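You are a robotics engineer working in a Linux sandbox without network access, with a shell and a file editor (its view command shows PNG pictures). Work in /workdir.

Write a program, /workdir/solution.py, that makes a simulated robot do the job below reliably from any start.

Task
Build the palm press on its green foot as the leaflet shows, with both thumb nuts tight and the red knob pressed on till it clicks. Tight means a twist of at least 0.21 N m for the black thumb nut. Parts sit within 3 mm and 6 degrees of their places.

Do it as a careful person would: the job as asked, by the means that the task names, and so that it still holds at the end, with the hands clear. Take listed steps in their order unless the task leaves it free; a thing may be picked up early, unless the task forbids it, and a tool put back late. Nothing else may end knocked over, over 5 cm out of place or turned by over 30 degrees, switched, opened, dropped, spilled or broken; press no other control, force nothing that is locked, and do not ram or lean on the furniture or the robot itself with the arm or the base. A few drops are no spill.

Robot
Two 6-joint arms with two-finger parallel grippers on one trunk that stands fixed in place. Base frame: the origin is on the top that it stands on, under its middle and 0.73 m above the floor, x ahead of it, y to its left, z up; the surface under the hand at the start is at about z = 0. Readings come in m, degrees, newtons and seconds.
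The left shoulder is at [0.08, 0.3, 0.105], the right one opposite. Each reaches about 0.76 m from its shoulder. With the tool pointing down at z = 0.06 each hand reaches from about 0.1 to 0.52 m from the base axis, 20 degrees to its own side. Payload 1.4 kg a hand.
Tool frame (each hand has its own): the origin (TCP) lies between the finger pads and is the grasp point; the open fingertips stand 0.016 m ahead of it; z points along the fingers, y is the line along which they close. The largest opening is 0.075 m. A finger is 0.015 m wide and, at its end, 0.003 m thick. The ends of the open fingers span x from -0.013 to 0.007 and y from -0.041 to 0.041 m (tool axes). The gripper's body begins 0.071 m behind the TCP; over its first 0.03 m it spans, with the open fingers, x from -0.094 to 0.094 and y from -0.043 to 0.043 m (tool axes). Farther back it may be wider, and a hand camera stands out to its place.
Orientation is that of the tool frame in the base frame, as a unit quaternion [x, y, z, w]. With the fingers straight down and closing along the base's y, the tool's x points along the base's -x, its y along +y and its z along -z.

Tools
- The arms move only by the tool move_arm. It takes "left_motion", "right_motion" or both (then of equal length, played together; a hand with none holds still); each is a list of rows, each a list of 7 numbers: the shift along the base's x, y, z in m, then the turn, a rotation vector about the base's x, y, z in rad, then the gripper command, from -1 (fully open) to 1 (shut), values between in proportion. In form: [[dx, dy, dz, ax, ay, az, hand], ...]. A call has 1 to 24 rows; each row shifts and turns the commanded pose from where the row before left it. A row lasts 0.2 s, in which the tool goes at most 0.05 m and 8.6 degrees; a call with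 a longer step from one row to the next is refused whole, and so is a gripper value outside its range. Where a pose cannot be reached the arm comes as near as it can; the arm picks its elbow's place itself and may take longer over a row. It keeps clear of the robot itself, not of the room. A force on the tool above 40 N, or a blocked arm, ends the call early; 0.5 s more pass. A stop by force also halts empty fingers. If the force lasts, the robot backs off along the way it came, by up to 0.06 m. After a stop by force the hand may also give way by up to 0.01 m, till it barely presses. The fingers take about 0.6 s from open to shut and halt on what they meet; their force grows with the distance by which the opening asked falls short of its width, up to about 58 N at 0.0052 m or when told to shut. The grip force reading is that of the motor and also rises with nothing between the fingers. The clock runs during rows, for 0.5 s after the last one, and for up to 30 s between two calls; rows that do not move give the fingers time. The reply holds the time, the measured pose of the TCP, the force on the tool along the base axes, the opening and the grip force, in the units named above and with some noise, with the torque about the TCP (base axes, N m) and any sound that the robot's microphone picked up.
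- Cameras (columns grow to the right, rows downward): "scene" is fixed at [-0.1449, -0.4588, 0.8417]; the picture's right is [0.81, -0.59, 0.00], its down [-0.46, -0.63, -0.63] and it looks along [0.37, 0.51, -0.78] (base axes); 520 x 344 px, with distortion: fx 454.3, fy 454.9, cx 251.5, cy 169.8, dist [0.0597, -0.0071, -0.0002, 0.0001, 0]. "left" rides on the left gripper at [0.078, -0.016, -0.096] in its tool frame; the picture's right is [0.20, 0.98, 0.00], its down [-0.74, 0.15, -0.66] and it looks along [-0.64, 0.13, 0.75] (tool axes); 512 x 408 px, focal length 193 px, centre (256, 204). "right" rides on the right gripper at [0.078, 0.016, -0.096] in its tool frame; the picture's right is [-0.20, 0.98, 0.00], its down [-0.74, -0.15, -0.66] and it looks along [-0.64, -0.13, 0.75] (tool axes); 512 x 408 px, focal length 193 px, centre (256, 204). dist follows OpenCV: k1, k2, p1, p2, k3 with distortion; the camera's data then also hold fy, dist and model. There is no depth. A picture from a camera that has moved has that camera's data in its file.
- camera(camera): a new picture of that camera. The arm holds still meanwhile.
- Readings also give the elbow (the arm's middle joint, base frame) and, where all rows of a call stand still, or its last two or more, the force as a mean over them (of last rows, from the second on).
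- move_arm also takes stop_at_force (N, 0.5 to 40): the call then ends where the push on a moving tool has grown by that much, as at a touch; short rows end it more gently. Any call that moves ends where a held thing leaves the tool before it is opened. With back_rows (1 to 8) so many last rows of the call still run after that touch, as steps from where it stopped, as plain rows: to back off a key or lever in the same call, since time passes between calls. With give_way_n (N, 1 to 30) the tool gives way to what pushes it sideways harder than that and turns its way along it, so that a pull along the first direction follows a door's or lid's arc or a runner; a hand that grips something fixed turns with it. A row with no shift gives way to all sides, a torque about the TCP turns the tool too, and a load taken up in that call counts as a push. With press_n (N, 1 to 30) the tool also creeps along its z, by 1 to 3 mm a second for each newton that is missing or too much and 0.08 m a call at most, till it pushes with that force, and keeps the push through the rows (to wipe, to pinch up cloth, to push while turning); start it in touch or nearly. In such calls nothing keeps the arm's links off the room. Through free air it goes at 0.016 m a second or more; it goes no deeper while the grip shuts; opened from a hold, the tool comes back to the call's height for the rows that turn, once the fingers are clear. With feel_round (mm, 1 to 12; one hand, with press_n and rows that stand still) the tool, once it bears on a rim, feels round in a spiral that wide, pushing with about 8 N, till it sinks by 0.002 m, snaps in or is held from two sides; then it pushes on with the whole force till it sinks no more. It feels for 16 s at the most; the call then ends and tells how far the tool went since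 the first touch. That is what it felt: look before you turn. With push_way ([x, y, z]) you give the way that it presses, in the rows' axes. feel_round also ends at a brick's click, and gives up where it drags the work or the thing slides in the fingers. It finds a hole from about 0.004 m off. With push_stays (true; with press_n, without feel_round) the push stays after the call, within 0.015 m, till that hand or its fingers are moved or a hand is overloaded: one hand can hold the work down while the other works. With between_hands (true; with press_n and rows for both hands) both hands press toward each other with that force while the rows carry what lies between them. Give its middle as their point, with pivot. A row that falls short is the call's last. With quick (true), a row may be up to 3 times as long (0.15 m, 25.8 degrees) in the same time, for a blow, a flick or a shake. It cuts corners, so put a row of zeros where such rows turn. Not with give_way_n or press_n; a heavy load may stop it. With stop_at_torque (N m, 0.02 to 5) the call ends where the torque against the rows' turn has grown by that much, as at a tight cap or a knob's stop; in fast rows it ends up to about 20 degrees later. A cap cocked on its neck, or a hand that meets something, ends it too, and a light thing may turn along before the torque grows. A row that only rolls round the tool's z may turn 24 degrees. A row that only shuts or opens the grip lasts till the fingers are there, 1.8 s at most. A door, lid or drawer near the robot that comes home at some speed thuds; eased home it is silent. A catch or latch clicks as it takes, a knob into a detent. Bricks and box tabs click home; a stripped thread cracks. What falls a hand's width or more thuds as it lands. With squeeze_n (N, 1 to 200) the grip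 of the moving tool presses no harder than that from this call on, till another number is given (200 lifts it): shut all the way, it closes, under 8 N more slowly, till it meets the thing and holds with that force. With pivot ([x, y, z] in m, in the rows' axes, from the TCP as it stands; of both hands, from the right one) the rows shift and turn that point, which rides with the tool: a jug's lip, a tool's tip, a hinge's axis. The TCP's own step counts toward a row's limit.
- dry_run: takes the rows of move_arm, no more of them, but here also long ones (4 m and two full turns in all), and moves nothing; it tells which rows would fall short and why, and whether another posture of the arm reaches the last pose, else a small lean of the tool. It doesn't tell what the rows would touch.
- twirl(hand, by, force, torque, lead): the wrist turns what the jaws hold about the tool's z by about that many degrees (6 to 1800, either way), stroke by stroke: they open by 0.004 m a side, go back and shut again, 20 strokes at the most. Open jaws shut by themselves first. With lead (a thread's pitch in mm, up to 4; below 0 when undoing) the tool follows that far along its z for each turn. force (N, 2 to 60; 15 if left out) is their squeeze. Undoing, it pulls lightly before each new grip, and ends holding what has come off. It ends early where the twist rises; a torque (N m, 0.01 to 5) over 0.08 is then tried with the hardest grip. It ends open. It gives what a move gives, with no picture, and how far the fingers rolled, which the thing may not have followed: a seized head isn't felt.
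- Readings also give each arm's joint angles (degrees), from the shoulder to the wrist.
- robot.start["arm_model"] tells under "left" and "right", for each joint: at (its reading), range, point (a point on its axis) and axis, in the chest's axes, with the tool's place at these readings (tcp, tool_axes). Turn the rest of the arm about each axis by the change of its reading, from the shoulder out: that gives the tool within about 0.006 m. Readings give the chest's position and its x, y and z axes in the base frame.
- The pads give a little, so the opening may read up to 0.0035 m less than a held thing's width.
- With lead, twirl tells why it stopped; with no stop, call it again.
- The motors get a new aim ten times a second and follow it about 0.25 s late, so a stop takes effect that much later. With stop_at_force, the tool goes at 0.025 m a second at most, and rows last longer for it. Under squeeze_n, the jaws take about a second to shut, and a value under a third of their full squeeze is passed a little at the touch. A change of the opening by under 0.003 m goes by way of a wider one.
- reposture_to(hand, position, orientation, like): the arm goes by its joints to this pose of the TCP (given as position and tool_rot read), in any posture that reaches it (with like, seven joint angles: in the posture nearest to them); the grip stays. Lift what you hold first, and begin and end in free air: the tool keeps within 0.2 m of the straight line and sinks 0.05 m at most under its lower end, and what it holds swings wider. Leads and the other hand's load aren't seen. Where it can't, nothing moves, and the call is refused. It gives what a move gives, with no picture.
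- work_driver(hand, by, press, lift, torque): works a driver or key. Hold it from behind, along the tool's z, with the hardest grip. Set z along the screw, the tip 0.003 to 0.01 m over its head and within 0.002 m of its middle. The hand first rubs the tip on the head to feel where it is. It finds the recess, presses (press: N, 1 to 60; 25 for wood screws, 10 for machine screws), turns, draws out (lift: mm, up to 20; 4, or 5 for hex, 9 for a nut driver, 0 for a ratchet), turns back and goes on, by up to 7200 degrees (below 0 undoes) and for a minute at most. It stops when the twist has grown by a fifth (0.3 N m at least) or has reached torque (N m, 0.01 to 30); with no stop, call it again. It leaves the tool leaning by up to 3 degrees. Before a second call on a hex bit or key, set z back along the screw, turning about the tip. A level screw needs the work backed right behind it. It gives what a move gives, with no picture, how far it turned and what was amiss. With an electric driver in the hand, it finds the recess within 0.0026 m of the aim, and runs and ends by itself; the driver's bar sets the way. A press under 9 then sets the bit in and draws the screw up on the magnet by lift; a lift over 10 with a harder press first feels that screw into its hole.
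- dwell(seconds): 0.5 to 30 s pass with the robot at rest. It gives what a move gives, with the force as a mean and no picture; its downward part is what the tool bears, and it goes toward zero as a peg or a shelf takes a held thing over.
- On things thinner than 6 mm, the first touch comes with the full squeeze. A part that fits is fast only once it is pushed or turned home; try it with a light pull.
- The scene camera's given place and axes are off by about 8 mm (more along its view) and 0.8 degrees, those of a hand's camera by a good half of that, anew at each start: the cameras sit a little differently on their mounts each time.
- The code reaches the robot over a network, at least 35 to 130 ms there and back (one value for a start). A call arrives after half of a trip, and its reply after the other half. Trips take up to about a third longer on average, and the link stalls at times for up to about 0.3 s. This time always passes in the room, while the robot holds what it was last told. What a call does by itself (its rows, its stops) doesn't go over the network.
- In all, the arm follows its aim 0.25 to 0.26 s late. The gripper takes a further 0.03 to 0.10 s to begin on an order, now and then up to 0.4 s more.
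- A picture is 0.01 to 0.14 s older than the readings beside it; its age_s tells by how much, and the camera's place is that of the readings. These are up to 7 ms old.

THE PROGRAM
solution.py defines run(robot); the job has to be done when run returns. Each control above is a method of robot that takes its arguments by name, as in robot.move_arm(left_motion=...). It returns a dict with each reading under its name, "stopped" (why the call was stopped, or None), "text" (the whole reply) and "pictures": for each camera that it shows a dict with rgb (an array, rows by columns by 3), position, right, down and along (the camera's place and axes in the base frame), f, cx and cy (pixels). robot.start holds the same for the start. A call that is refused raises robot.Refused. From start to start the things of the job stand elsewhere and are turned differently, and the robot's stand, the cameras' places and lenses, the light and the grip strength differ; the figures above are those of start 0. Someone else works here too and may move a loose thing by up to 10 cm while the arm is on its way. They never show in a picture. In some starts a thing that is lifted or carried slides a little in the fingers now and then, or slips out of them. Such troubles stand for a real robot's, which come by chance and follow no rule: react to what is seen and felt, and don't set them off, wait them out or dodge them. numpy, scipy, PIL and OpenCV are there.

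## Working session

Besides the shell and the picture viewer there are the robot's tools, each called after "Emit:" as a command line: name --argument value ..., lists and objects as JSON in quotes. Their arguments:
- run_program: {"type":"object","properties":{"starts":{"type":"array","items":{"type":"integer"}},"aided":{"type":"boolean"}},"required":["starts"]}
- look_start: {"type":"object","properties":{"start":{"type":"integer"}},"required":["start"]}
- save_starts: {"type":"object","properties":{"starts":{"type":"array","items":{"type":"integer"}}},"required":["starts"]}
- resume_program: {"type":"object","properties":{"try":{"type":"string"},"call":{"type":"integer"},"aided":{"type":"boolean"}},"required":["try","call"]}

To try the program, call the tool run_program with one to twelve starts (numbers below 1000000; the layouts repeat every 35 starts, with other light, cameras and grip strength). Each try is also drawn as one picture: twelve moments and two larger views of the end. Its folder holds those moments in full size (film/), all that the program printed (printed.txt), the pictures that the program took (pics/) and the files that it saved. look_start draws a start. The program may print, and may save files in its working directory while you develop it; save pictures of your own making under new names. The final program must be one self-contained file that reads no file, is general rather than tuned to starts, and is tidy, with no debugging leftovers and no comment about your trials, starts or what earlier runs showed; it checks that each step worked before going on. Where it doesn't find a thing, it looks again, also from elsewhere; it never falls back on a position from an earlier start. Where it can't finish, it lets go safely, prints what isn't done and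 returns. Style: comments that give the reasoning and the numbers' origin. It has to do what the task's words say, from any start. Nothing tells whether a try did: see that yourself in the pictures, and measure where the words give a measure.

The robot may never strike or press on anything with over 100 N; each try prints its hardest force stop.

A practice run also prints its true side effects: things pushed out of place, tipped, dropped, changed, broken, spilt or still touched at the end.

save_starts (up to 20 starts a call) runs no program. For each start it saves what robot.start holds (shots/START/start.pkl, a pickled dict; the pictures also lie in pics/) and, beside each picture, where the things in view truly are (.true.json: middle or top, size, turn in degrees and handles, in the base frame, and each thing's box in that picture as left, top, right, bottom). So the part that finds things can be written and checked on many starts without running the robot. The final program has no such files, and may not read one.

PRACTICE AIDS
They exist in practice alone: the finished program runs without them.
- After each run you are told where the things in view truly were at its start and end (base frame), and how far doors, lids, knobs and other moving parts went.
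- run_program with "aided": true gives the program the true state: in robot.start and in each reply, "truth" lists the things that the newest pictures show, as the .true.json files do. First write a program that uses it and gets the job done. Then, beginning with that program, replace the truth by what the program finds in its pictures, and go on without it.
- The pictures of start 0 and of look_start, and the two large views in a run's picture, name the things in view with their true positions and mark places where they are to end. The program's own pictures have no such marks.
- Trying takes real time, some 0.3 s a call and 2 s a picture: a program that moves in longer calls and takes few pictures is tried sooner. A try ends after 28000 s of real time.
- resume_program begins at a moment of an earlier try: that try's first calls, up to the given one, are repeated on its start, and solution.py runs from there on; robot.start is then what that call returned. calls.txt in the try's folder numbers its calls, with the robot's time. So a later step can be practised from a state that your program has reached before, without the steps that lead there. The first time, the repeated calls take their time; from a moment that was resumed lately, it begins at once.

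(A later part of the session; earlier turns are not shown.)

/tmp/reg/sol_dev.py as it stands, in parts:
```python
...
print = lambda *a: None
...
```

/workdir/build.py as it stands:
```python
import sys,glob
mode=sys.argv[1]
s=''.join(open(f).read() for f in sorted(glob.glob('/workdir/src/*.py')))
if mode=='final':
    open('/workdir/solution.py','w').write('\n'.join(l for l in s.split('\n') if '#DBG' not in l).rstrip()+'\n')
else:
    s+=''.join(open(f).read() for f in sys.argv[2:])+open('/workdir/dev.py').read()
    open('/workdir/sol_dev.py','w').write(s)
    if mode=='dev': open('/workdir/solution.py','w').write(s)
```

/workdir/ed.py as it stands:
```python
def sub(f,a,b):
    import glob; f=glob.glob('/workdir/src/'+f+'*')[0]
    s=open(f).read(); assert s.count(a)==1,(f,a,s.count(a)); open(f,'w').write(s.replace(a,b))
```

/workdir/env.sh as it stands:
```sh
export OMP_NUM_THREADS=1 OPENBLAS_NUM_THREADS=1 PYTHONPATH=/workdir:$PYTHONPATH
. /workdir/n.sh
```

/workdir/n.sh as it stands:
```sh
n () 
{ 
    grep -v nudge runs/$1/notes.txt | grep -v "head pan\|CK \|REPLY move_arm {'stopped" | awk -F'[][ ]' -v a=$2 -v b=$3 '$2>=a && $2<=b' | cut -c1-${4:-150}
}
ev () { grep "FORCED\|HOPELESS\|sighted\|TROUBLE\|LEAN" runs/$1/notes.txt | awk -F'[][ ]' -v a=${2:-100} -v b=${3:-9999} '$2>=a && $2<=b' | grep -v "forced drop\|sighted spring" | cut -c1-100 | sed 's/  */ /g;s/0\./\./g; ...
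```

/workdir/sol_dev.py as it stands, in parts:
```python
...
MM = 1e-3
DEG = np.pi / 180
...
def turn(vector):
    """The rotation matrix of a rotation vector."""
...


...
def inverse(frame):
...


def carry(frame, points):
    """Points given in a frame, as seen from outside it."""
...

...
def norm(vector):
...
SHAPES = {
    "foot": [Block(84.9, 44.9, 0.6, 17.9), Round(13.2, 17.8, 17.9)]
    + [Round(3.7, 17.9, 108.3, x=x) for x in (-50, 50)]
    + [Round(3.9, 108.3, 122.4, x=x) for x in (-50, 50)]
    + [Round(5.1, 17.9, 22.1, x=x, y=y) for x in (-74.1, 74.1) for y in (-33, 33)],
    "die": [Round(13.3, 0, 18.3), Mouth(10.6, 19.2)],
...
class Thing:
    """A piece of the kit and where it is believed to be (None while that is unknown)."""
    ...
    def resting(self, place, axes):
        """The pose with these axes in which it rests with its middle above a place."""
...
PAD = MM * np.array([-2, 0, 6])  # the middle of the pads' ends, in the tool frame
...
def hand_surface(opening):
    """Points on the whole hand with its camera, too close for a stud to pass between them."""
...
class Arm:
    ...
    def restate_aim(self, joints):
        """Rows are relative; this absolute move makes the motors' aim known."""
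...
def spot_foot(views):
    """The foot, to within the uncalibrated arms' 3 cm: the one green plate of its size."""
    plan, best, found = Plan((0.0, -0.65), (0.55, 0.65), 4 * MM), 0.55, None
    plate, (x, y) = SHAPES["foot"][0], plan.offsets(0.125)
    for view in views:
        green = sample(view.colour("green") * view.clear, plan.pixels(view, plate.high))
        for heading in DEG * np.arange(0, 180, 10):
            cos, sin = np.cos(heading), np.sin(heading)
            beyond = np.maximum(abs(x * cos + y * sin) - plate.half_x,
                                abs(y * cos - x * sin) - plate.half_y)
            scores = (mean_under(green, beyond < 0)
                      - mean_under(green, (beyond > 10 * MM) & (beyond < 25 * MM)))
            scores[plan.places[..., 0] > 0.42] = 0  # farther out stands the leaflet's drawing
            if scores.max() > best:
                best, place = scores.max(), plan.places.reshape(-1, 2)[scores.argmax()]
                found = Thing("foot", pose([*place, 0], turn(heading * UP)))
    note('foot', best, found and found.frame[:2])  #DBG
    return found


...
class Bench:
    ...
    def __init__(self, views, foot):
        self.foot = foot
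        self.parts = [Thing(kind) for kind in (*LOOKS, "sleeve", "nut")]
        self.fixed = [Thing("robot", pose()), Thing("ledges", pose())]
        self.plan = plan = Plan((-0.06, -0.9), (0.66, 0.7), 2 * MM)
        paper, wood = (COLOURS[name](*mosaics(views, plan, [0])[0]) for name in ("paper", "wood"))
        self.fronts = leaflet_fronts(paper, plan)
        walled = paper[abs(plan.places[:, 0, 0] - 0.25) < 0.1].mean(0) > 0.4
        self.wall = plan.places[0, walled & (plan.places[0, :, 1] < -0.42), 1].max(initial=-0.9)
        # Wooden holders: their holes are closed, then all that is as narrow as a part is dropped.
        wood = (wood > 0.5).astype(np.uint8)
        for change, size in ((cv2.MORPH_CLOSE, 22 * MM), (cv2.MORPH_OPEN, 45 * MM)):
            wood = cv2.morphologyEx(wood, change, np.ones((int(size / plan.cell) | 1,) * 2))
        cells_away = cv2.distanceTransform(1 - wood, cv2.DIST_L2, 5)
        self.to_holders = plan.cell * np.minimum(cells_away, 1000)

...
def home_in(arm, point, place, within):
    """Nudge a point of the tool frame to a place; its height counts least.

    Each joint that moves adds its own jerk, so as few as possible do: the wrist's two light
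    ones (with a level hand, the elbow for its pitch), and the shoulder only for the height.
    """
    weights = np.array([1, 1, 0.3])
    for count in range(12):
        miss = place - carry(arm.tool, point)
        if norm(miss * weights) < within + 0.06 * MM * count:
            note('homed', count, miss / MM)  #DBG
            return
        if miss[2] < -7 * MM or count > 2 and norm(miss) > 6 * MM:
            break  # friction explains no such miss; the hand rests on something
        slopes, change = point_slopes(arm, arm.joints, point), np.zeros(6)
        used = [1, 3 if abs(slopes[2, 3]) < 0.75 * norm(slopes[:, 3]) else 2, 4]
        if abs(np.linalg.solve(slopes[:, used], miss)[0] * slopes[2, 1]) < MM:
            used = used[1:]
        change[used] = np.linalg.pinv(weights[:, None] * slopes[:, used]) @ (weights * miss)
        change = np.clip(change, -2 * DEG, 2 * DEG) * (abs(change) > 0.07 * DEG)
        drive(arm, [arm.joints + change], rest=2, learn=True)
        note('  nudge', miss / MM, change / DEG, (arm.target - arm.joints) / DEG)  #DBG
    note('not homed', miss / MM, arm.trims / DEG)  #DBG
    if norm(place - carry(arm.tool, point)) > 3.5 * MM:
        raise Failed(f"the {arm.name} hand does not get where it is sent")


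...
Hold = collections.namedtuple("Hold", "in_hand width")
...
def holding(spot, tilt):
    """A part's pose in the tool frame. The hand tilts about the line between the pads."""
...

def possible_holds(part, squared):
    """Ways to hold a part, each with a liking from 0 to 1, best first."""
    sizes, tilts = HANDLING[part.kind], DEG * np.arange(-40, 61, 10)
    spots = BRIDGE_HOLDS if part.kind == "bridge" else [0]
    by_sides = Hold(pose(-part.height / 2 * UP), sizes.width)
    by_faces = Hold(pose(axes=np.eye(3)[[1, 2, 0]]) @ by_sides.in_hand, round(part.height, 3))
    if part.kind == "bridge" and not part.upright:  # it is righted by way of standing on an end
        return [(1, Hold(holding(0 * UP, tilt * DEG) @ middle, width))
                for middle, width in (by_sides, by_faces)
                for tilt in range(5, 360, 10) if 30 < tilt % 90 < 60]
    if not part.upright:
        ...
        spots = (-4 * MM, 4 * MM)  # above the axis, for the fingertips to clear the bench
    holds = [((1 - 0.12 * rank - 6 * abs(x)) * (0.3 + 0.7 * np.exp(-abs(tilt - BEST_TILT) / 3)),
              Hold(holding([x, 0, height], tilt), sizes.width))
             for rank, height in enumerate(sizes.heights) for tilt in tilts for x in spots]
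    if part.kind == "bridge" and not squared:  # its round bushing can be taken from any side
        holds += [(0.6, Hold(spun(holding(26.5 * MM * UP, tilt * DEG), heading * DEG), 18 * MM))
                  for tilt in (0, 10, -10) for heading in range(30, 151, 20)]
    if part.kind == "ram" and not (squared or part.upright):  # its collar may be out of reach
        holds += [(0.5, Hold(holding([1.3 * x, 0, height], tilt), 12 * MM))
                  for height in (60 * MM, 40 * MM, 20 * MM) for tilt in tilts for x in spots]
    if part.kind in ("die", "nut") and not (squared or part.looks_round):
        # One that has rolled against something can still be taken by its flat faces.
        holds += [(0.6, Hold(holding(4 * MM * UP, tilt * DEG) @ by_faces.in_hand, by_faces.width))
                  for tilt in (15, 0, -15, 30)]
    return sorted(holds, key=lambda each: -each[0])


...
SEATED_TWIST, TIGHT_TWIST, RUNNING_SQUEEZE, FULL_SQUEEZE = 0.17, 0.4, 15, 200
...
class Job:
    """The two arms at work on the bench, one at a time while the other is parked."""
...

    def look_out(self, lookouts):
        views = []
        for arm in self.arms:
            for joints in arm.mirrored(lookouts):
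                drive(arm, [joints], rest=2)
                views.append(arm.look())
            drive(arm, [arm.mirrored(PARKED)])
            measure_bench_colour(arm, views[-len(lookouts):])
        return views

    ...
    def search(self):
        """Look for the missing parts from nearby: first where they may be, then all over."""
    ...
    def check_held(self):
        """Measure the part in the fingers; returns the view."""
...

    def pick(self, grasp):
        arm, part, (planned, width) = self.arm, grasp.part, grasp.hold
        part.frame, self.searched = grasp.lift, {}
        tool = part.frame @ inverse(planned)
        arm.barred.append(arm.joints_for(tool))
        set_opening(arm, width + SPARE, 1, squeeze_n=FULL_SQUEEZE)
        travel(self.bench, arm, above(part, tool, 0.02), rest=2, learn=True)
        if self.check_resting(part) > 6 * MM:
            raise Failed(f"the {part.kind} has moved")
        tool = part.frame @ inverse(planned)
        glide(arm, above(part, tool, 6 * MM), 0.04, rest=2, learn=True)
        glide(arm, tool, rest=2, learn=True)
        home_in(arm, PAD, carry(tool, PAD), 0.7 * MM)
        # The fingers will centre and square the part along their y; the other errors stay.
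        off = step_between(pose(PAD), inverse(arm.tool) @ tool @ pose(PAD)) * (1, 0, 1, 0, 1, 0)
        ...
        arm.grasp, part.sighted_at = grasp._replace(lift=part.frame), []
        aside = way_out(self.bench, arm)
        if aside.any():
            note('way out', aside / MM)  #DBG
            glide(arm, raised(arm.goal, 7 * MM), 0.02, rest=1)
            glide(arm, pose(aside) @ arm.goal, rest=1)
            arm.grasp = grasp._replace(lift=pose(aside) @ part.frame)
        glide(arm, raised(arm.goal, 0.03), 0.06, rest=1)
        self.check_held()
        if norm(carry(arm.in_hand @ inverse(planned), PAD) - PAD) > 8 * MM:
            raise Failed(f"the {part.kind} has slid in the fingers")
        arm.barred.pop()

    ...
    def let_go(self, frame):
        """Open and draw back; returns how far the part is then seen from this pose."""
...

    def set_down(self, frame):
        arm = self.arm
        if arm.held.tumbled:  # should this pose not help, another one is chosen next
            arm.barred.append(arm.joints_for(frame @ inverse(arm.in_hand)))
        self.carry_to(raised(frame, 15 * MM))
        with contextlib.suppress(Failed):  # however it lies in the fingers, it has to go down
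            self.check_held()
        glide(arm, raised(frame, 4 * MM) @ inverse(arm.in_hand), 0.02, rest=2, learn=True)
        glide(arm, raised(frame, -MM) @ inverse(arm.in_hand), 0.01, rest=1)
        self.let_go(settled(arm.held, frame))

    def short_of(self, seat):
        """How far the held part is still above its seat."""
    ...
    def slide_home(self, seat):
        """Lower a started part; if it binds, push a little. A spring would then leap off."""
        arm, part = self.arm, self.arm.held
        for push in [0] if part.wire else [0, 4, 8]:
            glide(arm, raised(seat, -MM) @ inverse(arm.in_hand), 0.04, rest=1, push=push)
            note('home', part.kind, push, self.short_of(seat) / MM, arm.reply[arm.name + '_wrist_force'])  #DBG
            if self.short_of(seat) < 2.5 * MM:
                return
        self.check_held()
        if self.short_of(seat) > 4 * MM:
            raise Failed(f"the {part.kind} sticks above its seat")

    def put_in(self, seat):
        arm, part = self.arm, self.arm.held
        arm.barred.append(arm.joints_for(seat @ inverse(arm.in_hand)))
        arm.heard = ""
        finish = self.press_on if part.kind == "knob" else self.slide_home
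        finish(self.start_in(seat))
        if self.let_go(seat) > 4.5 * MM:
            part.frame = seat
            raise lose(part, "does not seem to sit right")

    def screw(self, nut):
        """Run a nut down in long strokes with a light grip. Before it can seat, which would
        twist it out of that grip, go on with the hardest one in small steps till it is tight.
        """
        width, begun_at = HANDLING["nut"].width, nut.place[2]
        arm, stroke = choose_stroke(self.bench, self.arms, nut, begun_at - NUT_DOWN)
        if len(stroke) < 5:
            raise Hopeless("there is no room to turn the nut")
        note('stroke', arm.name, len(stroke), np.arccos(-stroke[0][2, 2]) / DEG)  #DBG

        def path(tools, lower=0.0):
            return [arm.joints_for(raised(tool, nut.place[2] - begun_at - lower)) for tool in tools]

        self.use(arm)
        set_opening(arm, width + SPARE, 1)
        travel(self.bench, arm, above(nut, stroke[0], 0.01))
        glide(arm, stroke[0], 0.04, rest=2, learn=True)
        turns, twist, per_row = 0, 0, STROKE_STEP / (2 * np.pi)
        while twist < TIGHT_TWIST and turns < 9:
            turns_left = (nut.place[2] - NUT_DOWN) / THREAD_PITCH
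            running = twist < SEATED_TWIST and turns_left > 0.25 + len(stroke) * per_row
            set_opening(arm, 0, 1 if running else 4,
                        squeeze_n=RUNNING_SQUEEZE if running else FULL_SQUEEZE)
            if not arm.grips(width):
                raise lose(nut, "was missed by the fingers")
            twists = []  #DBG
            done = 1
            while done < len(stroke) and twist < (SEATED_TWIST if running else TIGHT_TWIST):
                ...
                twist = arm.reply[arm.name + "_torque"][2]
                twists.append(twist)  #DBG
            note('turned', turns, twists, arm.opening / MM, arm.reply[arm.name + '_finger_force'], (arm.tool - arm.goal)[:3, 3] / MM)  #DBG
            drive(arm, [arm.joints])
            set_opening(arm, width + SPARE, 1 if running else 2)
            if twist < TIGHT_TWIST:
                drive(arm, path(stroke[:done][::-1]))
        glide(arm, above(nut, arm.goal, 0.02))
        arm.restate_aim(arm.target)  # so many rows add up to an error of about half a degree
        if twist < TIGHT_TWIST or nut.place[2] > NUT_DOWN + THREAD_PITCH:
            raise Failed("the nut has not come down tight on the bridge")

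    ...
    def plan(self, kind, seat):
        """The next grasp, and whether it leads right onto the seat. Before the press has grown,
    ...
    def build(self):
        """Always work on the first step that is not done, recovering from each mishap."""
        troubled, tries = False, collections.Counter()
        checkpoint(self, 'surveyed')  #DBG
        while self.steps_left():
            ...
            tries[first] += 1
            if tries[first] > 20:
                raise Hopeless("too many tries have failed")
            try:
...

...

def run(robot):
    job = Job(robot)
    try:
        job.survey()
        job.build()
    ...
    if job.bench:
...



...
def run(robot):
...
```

```bash
cd /workdir && cat > t84.py <<'E'
import glob,re,collections,numpy as np
S=collections.defaultdict(list)
for f in sorted(glob.glob('runs/03[1-58]_start*/notes.txt')):
    cur=None
    for l in open(f):
        m=re.search(r'\] grasp (\w+) ([\d.]+) (\w+) \[(.*?)\] (-?[\d.]+) (True)?',l)
        if m:
            if cur and cur[2]: S[cur[0],cur[1]].append(cur[2])
            cur=[m[1],int(round(float(m[5])/10)*10),0]
        elif '] tap ' in l and cur: cur[2]+=1
    if cur and cur[2]: S[cur[0],cur[1]].append(cur[2])
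for kind in ('die','sleeve','bridge','nut','spring','ram','knob'):
    print(kind,'  '.join('%d: n%d %.1f/%d'%(t,len(v),np.mean(v),max(v)) for (k,t),v in sorted(S.items()) if k==kind))
E
python3 t84.py
```

```text
die -50: n1 1.0/1  10: n1 1.0/1  20: n31 2.1/9  30: n15 2.5/9
sleeve -70: n1 1.0/1  -50: n2 1.5/2  -40: n1 1.0/1  -30: n5 1.0/1  -20: n61 1.1/5  -10: n23 1.0/1  60: n1 1.0/1  70: n1 1.0/1
bridge -40: n1 1.0/1  -30: n3 1.0/1  -20: n12 1.2/3  -10: n28 1.0/2  0: n1 1.0/1  10: n1 1.0/1  30: n1 1.0/1
nut -90: n1 1.0/1  -80: n3 2.7/6  -40: n1 9.0/9  -30: n6 7.7/9  -20: n29 2.2/9  -10: n46 1.3/4  0: n3 1.0/1  10: n3 1.0/1  30: n2 1.0/1  40: n4 1.0/1
spring -50: n4 1.8/2  -40: n1 1.0/1  -30: n3 1.3/2  -20: n20 1.4/5  -10: n14 1.0/1  10: n1 1.0/1  20: n1 1.0/1  30: n1 1.0/1
ram -80: n2 1.5/2  -70: n1 1.0/1  -50: n2 1.0/1  -40: n2 1.0/1  -30: n33 1.6/9  -20: n5 1.0/1
knob -90: n1 1.0/1  -40: n8 5.2/9  -30: n8 4.8/9  -20: n34 4.2/9  20: n2 1.0/1
```

```bash
cd /workdir && sed -i 's/03\[1-58\]/03[48]/' t84.py && python3 t84.py; grep -c "rounded rims" runs/03[1-8]_start*/solution.py | awk -F'[_:]' '{print $1,$NF}' | sort -u; cat > t85.py <<'E'
import glob,re,sys
for f in sorted(glob.glob('runs/03[48]_start*/notes.txt')):
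    cur=None;h=None
    for l in list(open(f))+['] grasp x 0 x [] 0 ']:
        m=re.search(r'\] grasp (\w+) ([\d.]+) (\w+) \[(.*?)\] (-?[\d.]+) (True)?',l)
        if m:
            if cur and cur[0]==sys.argv[1] and cur[-1]: print(f[5:-10],*cur[1:-1],' '.join(cur[-1]))
            cur=[m[1],m[3],-int(round(float(m[5]))),m[4].split()[-1],[]]
        elif '] tap ' in l and cur: cur[-1].append('%.1f'%float(l.split()[5]))
E
python3 t85.py knob
```

```text
die 10: n1 1.0/1  20: n15 1.8/9  30: n9 3.0/9
sleeve -50: n1 2.0/2  -40: n1 1.0/1  -30: n2 1.0/1  -20: n31 1.1/2  -10: n13 1.0/1
bridge -40: n1 1.0/1  -30: n2 1.0/1  -20: n5 1.4/3  -10: n14 1.1/2  0: n1 1.0/1  10: n1 1.0/1  30: n1 1.0/1
nut -80: n1 1.0/1  -40: n1 9.0/9  -20: n15 2.1/7  -10: n23 1.4/4  0: n2 1.0/1  10: n2 1.0/1  30: n2 1.0/1  40: n2 1.0/1
spring -50: n2 1.5/2  -20: n11 1.3/4  -10: n7 1.0/1  10: n1 1.0/1  20: n1 1.0/1  30: n1 1.0/1
ram -80: n1 2.0/2  -50: n1 1.0/1  -30: n18 1.5/8  -20: n3 1.0/1
knob -40: n5 4.4/9  -30: n3 1.3/2  -20: n15 2.9/9  20: n1 1.0/1
runs/031 0
runs/032 0
runs/033 0
runs/034 0
runs/035 0
runs/036 1
runs/037 1
runs/038 1
034_start108 right 20 21. 3.9 2.6 2.3 3.4 0.4 5.2Traceback (most recent call last):
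  File "/workdir/t85.py", line 8, in <module>
    cur=[m[1],m[3],-int(round(float(m[5]))),m[4].split()[-1],[]]
                                            ~~~~~~~~~~~~^^^^
IndexError: list index out of range
```

```bash
cd /workdir && sed -i "s/x \[\] 0/x [0] 0/" t85.py && python3 t85.py knob | grep 038; echo; python3 t85.py die | grep 038; echo;  python3 t85.py nut | awk 'NF>6'; echo; python3 t85.py ram | awk 'NF>6'
```

```text
038_start210 right 20 21. 5.5
038_start211 right 40 21. 3.1 4.2 3.2 2.3 2.1 6.1
038_start212 left 20 21. 6.2
038_start214 left 20 21. 8.7
038_start216 right 20 21. 4.2 6.4
038_start217 left 40 21. 2.8 1.1 1.5 2.6 0.3 -0.3 1.2 0.3 1.2
038_start217 right -20 21. 6.1
038_start218 right 20 21. 9.0
038_start220 right 30 21. 4.3 6.6
038_start221 left 40 21. 3.8 4.2 3.8 4.0 6.3
038_start224 left 40 21. 5.0
038_start225 right 20 21. 0.3 2.0 1.9 2.4 0.5 4.9 7.7
038_start226 right 40 21. 7.0

038_start210 right -30 23. 5.8
038_start211 left -20 23. 6.0
038_start212 left -20 23. 4.2
038_start214 left -30 23. 5.0
038_start216 left -10 23. 5.0
038_start217 right -20 23. 5.0
038_start218 left -20 23. 6.5
038_start220 right -30 23. 2.5 1.4 3.0 2.1 2.6 2.9 2.3 3.2
038_start221 left -20 23. 8.7
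038_start224 left -20 23. 5.8
038_start225 left -30 23. 4.7
038_start226 left -20 23. 4.5

034_start82 right 10 15. 3.0 1.6 1.1 3.4
034_start91 left 20 15. 2.1 1.6 1.7 1.4 7.2
034_start91 right 20 15. 1.2 1.3 0.7 1.6 1.5 0.1 6.5
038_start217 left 20 15. 1.9 2.8 3.9
038_start225 left 10 15. 2.4 2.6 2.2 4.8
038_start226 left 40 18. -0.6 -0.6 -0.7 -0.7 -0.6 -0.7 -0.9 -0.4 -0.8

038_start220 right 30 86. 2.1 2.8 1.8 1.0 2.7 1.9 0.2 8.3
```

```bash
cd /workdir && . ./env.sh && python3 - <<'E'
from ed import sub
# behaviour
sub('i','''        arm.restate_aim(arm.target)
        checkpoint''','''        for each in self.arms:  # a stop also resets the aim of the arm that is parked
            each.restate_aim(each.target)
        checkpoint''')
sub('h','''        holds += [(0.5, Hold(holding([1.3 * x, 0, height], tilt), 12 * MM))
                  for height in (60 * MM, 40 * MM, 20 * MM) for tilt in tilts for x in spots]
''','''        on_shaft = [Hold(holding([1.3 * x, 0, height], tilt), 12 * MM)
                    for height in (60 * MM, 40 * MM, 20 * MM) for tilt in tilts for x in spots]
        holds += [(0.5, hold) for hold in on_shaft if misses_collar(hold)]
''')
sub('h','''def possible_holds(part, squared):
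    """Ways to hold a part, each with a liking from 0 to 1, best first."""
''','''def misses_collar(hold):
    """Whether fingers that shut on the ram's shaft pass its collar by 4 mm, a grasp's error."""
    collar, hand = SHAPES["ram"][1], carry(inverse(hold.in_hand), hand_surface(hold.width))
    return hand[norm(hand[:, :2]) < collar.radius + 4 * MM, 2].max() < collar.low - 4 * MM


def possible_holds(part, squared):
    """Ways to hold a part, each with a liking from 0 to 1, best first.

    Only a hold in which the pads square the part is exact enough to put it in.
    """
''')
sub('i','''def run(robot):
    job = Job(robot)
''','''def run(robot):
    """Build the press; if that can't be done, say what is left. Either way end with clear hands."""
    job = Job(robot)
''')
# comments only
sub('i','''  # so many rows add up to an error of about half a degree''','''  # rows are relative, and their errors add up over so many''')
sub('i','''    def look_out(self, lookouts):
''','''    def look_out(self, lookouts):
        """Views of the whole bench by both arms."""
''')
sub('i','''    def pick(self, grasp):
''','''    def pick(self, grasp):
        """Measure a part from just above, grip it, lift it and measure it in the fingers.

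        The survey is good to about 3 mm; a part that is twice as far off needs a new plan.
        The pose stays barred unless all this works, so that a retry takes another one.
        """
''')
sub('i','''        if norm(carry(arm.in_hand @ inverse(planned), PAD) - PAD) > 8 * MM:
''','''        if norm(carry(arm.in_hand @ inverse(planned), PAD) - PAD) > 8 * MM:  # half a pad's width
''')
sub('i','''    def set_down(self, frame):
''','''    def set_down(self, frame):
        """Put the held part on the bench, slowly for the last millimetres."""
''')
sub('i','''    def put_in(self, seat):
''','''    def put_in(self, seat):
        """Fit the held part, let go of it, and look whether it sits right."""
''')
sub('i','''        if self.let_go(seat) > 4.5 * MM:
''','''        if self.let_go(seat) > 4.5 * MM:  # the task's 3 mm, and 1.5 mm for the camera
''')
sub('i','''        """Lower a started part; if it binds, push a little. A spring would then leap off."""
''','''        """Lower a started part; if it binds, push a little. A spring would then leap off.

        Heights are known to about 2 mm, so a part that is within 2.5 mm counts as down.
        """
''')
sub('i','''        self.check_held()
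        if self.short_of(seat) > 4 * MM:
''','''        self.check_held()  # it may be down all the same, having slid in the fingers
        if self.short_of(seat) > 4 * MM:
''')
sub('i','''        while twist < TIGHT_TWIST and turns < 9:
''','''        while twist < TIGHT_TWIST and turns < 9:  # 7.5 mm of thread take six turns
''')
sub('i','''            if tries[first] > 20:
''','''            if tries[first] > 20:  # a step takes two moves, and each mishap a few more
''')
sub('i','''        if len(stroke) < 5:
''','''        if len(stroke) < 5:  # a seated nut needs some 30 degrees more to get tight
''')
sub('e','''    """The foot, to within the uncalibrated arms' 3 cm: the one green plate of its size."""
''','''    """The foot, to within the uncalibrated arms' 3 cm: the one green plate of its size.

    Over half of its outline has to be green; the bridge would fill a third.
    """
''')
sub('f','''        walled = paper[''','''        # The wall at the right is as pale as paper, and runs along the whole bench.
        walled = paper[''')
sub('g','''    weights = np.array([1, 1, 0.3])
    for count in range(12):
''','''    weights = np.array([1, 1, 0.3])
    for count in range(12):  # the jerks are a matter of chance, so the demand eases with each try
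''')
E
python3 build.py x; python3 - <<'E'
from sol_dev import *
p=Thing('ram'); p.frame=p.resting([.3,0,0],turn([84.3*DEG,0,0]))
import collections
c=collections.defaultdict(list)
for l,h in possible_holds(p,False):
    if h.width<.02: c[round(carry(inverse(h.in_hand),PAD)[2]/MM)].append(round(np.arctan2(h.in_hand[0,2],-h.in_hand[2,2])/DEG))
for k,v in c.items(): print(k,sorted(set(v)))
E
python3 build.py final; awk 'length>100{print NR": "length}' solution.py; python3 unused.py | grep -v undefined; sed -n 1,30p t33.py
```

```text
60 [-144, -138, -132, -126, -120, -114, -108, -102, -96, 54, 60, 66, 72, 78, 84, 90, 96, 102, 108, 114, 120, 126]
40 [-144, -138, -132, -126, -120, -114, -108, -102, -96, -90, -84, -78, -72, 54, 60, 66, 72, 78, 84, 90, 96, 102, 108, 114, 120, 126]
20 [-144, -138, -132, -126, -120, -114, -108, -102, -96, -90, -84, -78, -72, -66, 54, 60, 66, 72, 78, 84, 90, 96, 102, 108, 114, 120, 126]
unused top ['run']
attrs never read []
# Monte Carlo of planning for dropped parts
from off import *
sol_dev.note=lambda *a:None
def show(g): return '%s%.0f%s%.0f'%(g.part.kind[:2],100*g.merit,g.arm.name[0].upper(),np.arccos(np.clip(g.put[2,2],-1,1))/DEG)
for seed in range(int(sys.argv[1]),int(sys.argv[2]),int(sys.argv[3]) if len(sys.argv)>3 else 1):
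    rng=np.random.default_rng(seed); s=rng.integers(35); arms,b=pickle.load(open('tmp/B%d.pkl'%s,'rb')); renew(b)
    n=[0,1,2,4,5,6,7,8,0][seed%9]
    for kind,along in STEPS[:n+1]:
        seat=b.foot.frame@pose([along,0,HANDLING[kind].home]); p=[p for p in b.parts if p.kind==kind and not p.fitted][0]; p.frame=seat; p.fitted=True
    p.fitted=False; tilt=rng.choice(list(LOOKS[kind][1])[1:])
    while True:
        p.frame=p.resting([rng.uniform(.08,.45),b.foot.place[1]+rng.uniform(-.35,.25),0],turn(rng.uniform(0,7)*UP)@turn([tilt*DEG,0,0]))
        pts=lambda:np.c_[carry(p.frame,p.hull)[:,:2],np.full(len(p.hull),.012)]
        if b.distance(pts(),p).min()>.001: break
    rolled=''
    if tilt==90 and rng.random()<.6:
        f=p.frame; way=f[:3,0]*rng.choice([-1,1])
        for k in range(150):
            p.frame=pose(way*MM*k)@f
            if b.distance(pts(),p).min()<.001: rolled='rolled'; break
        else: p.frame=f
    out=[]; t0=time.time(); at=(p.middle[:2]/MM).round()
    for i in range(6):
        try: g,d=next_grasp(b,arms,[p],seat)
        except Failed: out.append('FAIL'); break
        out.append(show(g)); g.part.frame=g.put if d else settled(g.part,g.put)
        if d: break
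    else: out.append('LOOP')
    print(seed,s,kind,tilt,rolled,at,'%.0fs'%(time.time()-t0),' '.join(out),flush=True)
```

```bash
cd /workdir && . ./env.sh && timeout 280 python3 t33.py 6 180 9
```

```text
6 15 ram 84.3  [207. -69.] 2s ra64R84 ra65R0
15 32 ram 84.3  [208. -75.] 0s ra30R0
24 13 ram 84.3  [112. 207.] 1s FAIL
33 30 ram 84.3  [290. 358.] 0s ra71L0
42 3 ram 84.3  [242. 229.] 0s ra13L0
51 13 ram 84.3  [194. -86.] 0s ra75R0
60 6 ram 84.3  [399. -14.] 0s ra62L0
69 1 ram 84.3  [275. 279.] 0s ra33L0
78 25 ram 84.3  [419. 122.] 0s ra68L0
87 21 ram 84.3  [ 238. -282.] 0s ra78R0
96 28 ram 84.3  [352. -57.] 3s ra42R84 ra63L0
105 9 ram 84.3  [ 447. -234.] 1s ra58R0 ra94L0
114 5 ram 84.3  [133. -26.] 2s FAIL
123 0 ram 84.3  [145. 101.] 0s ra80L0
132 29 ram 84.3  [378. 104.] 0s ra75L0
141 13 ram 84.3  [ 449. -237.] 0s ra68R0
150 18 ram 84.3  [424. 187.] 2s ra40L84 ra65R0
159 30 ram 84.3  [293.  30.] 0s ra71L0
168 13 ram 84.3  [303. -30.] 0s ra57R0
177 24 ram 84.3  [196.  67.] 0s ra50R0
```

```bash
cd /workdir && . ./env.sh && sed 's/^sol_dev.note=.*/sol_dev.note=lambda *a:None; sol_dev.misses_collar=lambda h:True/; s/def show(g): return/def show(g): return str((carry(inverse(g.hold.in_hand),PAD)\/MM).round())+"%.0f "%(np.arctan2(g.hold.in_hand[0,2],-g.hold.in_hand[2,2])\/DEG)+/' t33.py > tmp/t33b.py && timeout 280 python3 tmp/t33b.py 24 115 90
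```

```text
24 13 ram 84.3  [112. 207.] 1s FAIL
114 5 ram 84.3  [133. -26.] 3s FAIL
```

```bash
cd /workdir && python3 build.py final && python3 -c "import solution" && cp solution.py final_b.py && md5sum solution.py
```

```text
a02ff9db8af9d2749e7fc3c8f7b72234  solution.py
```

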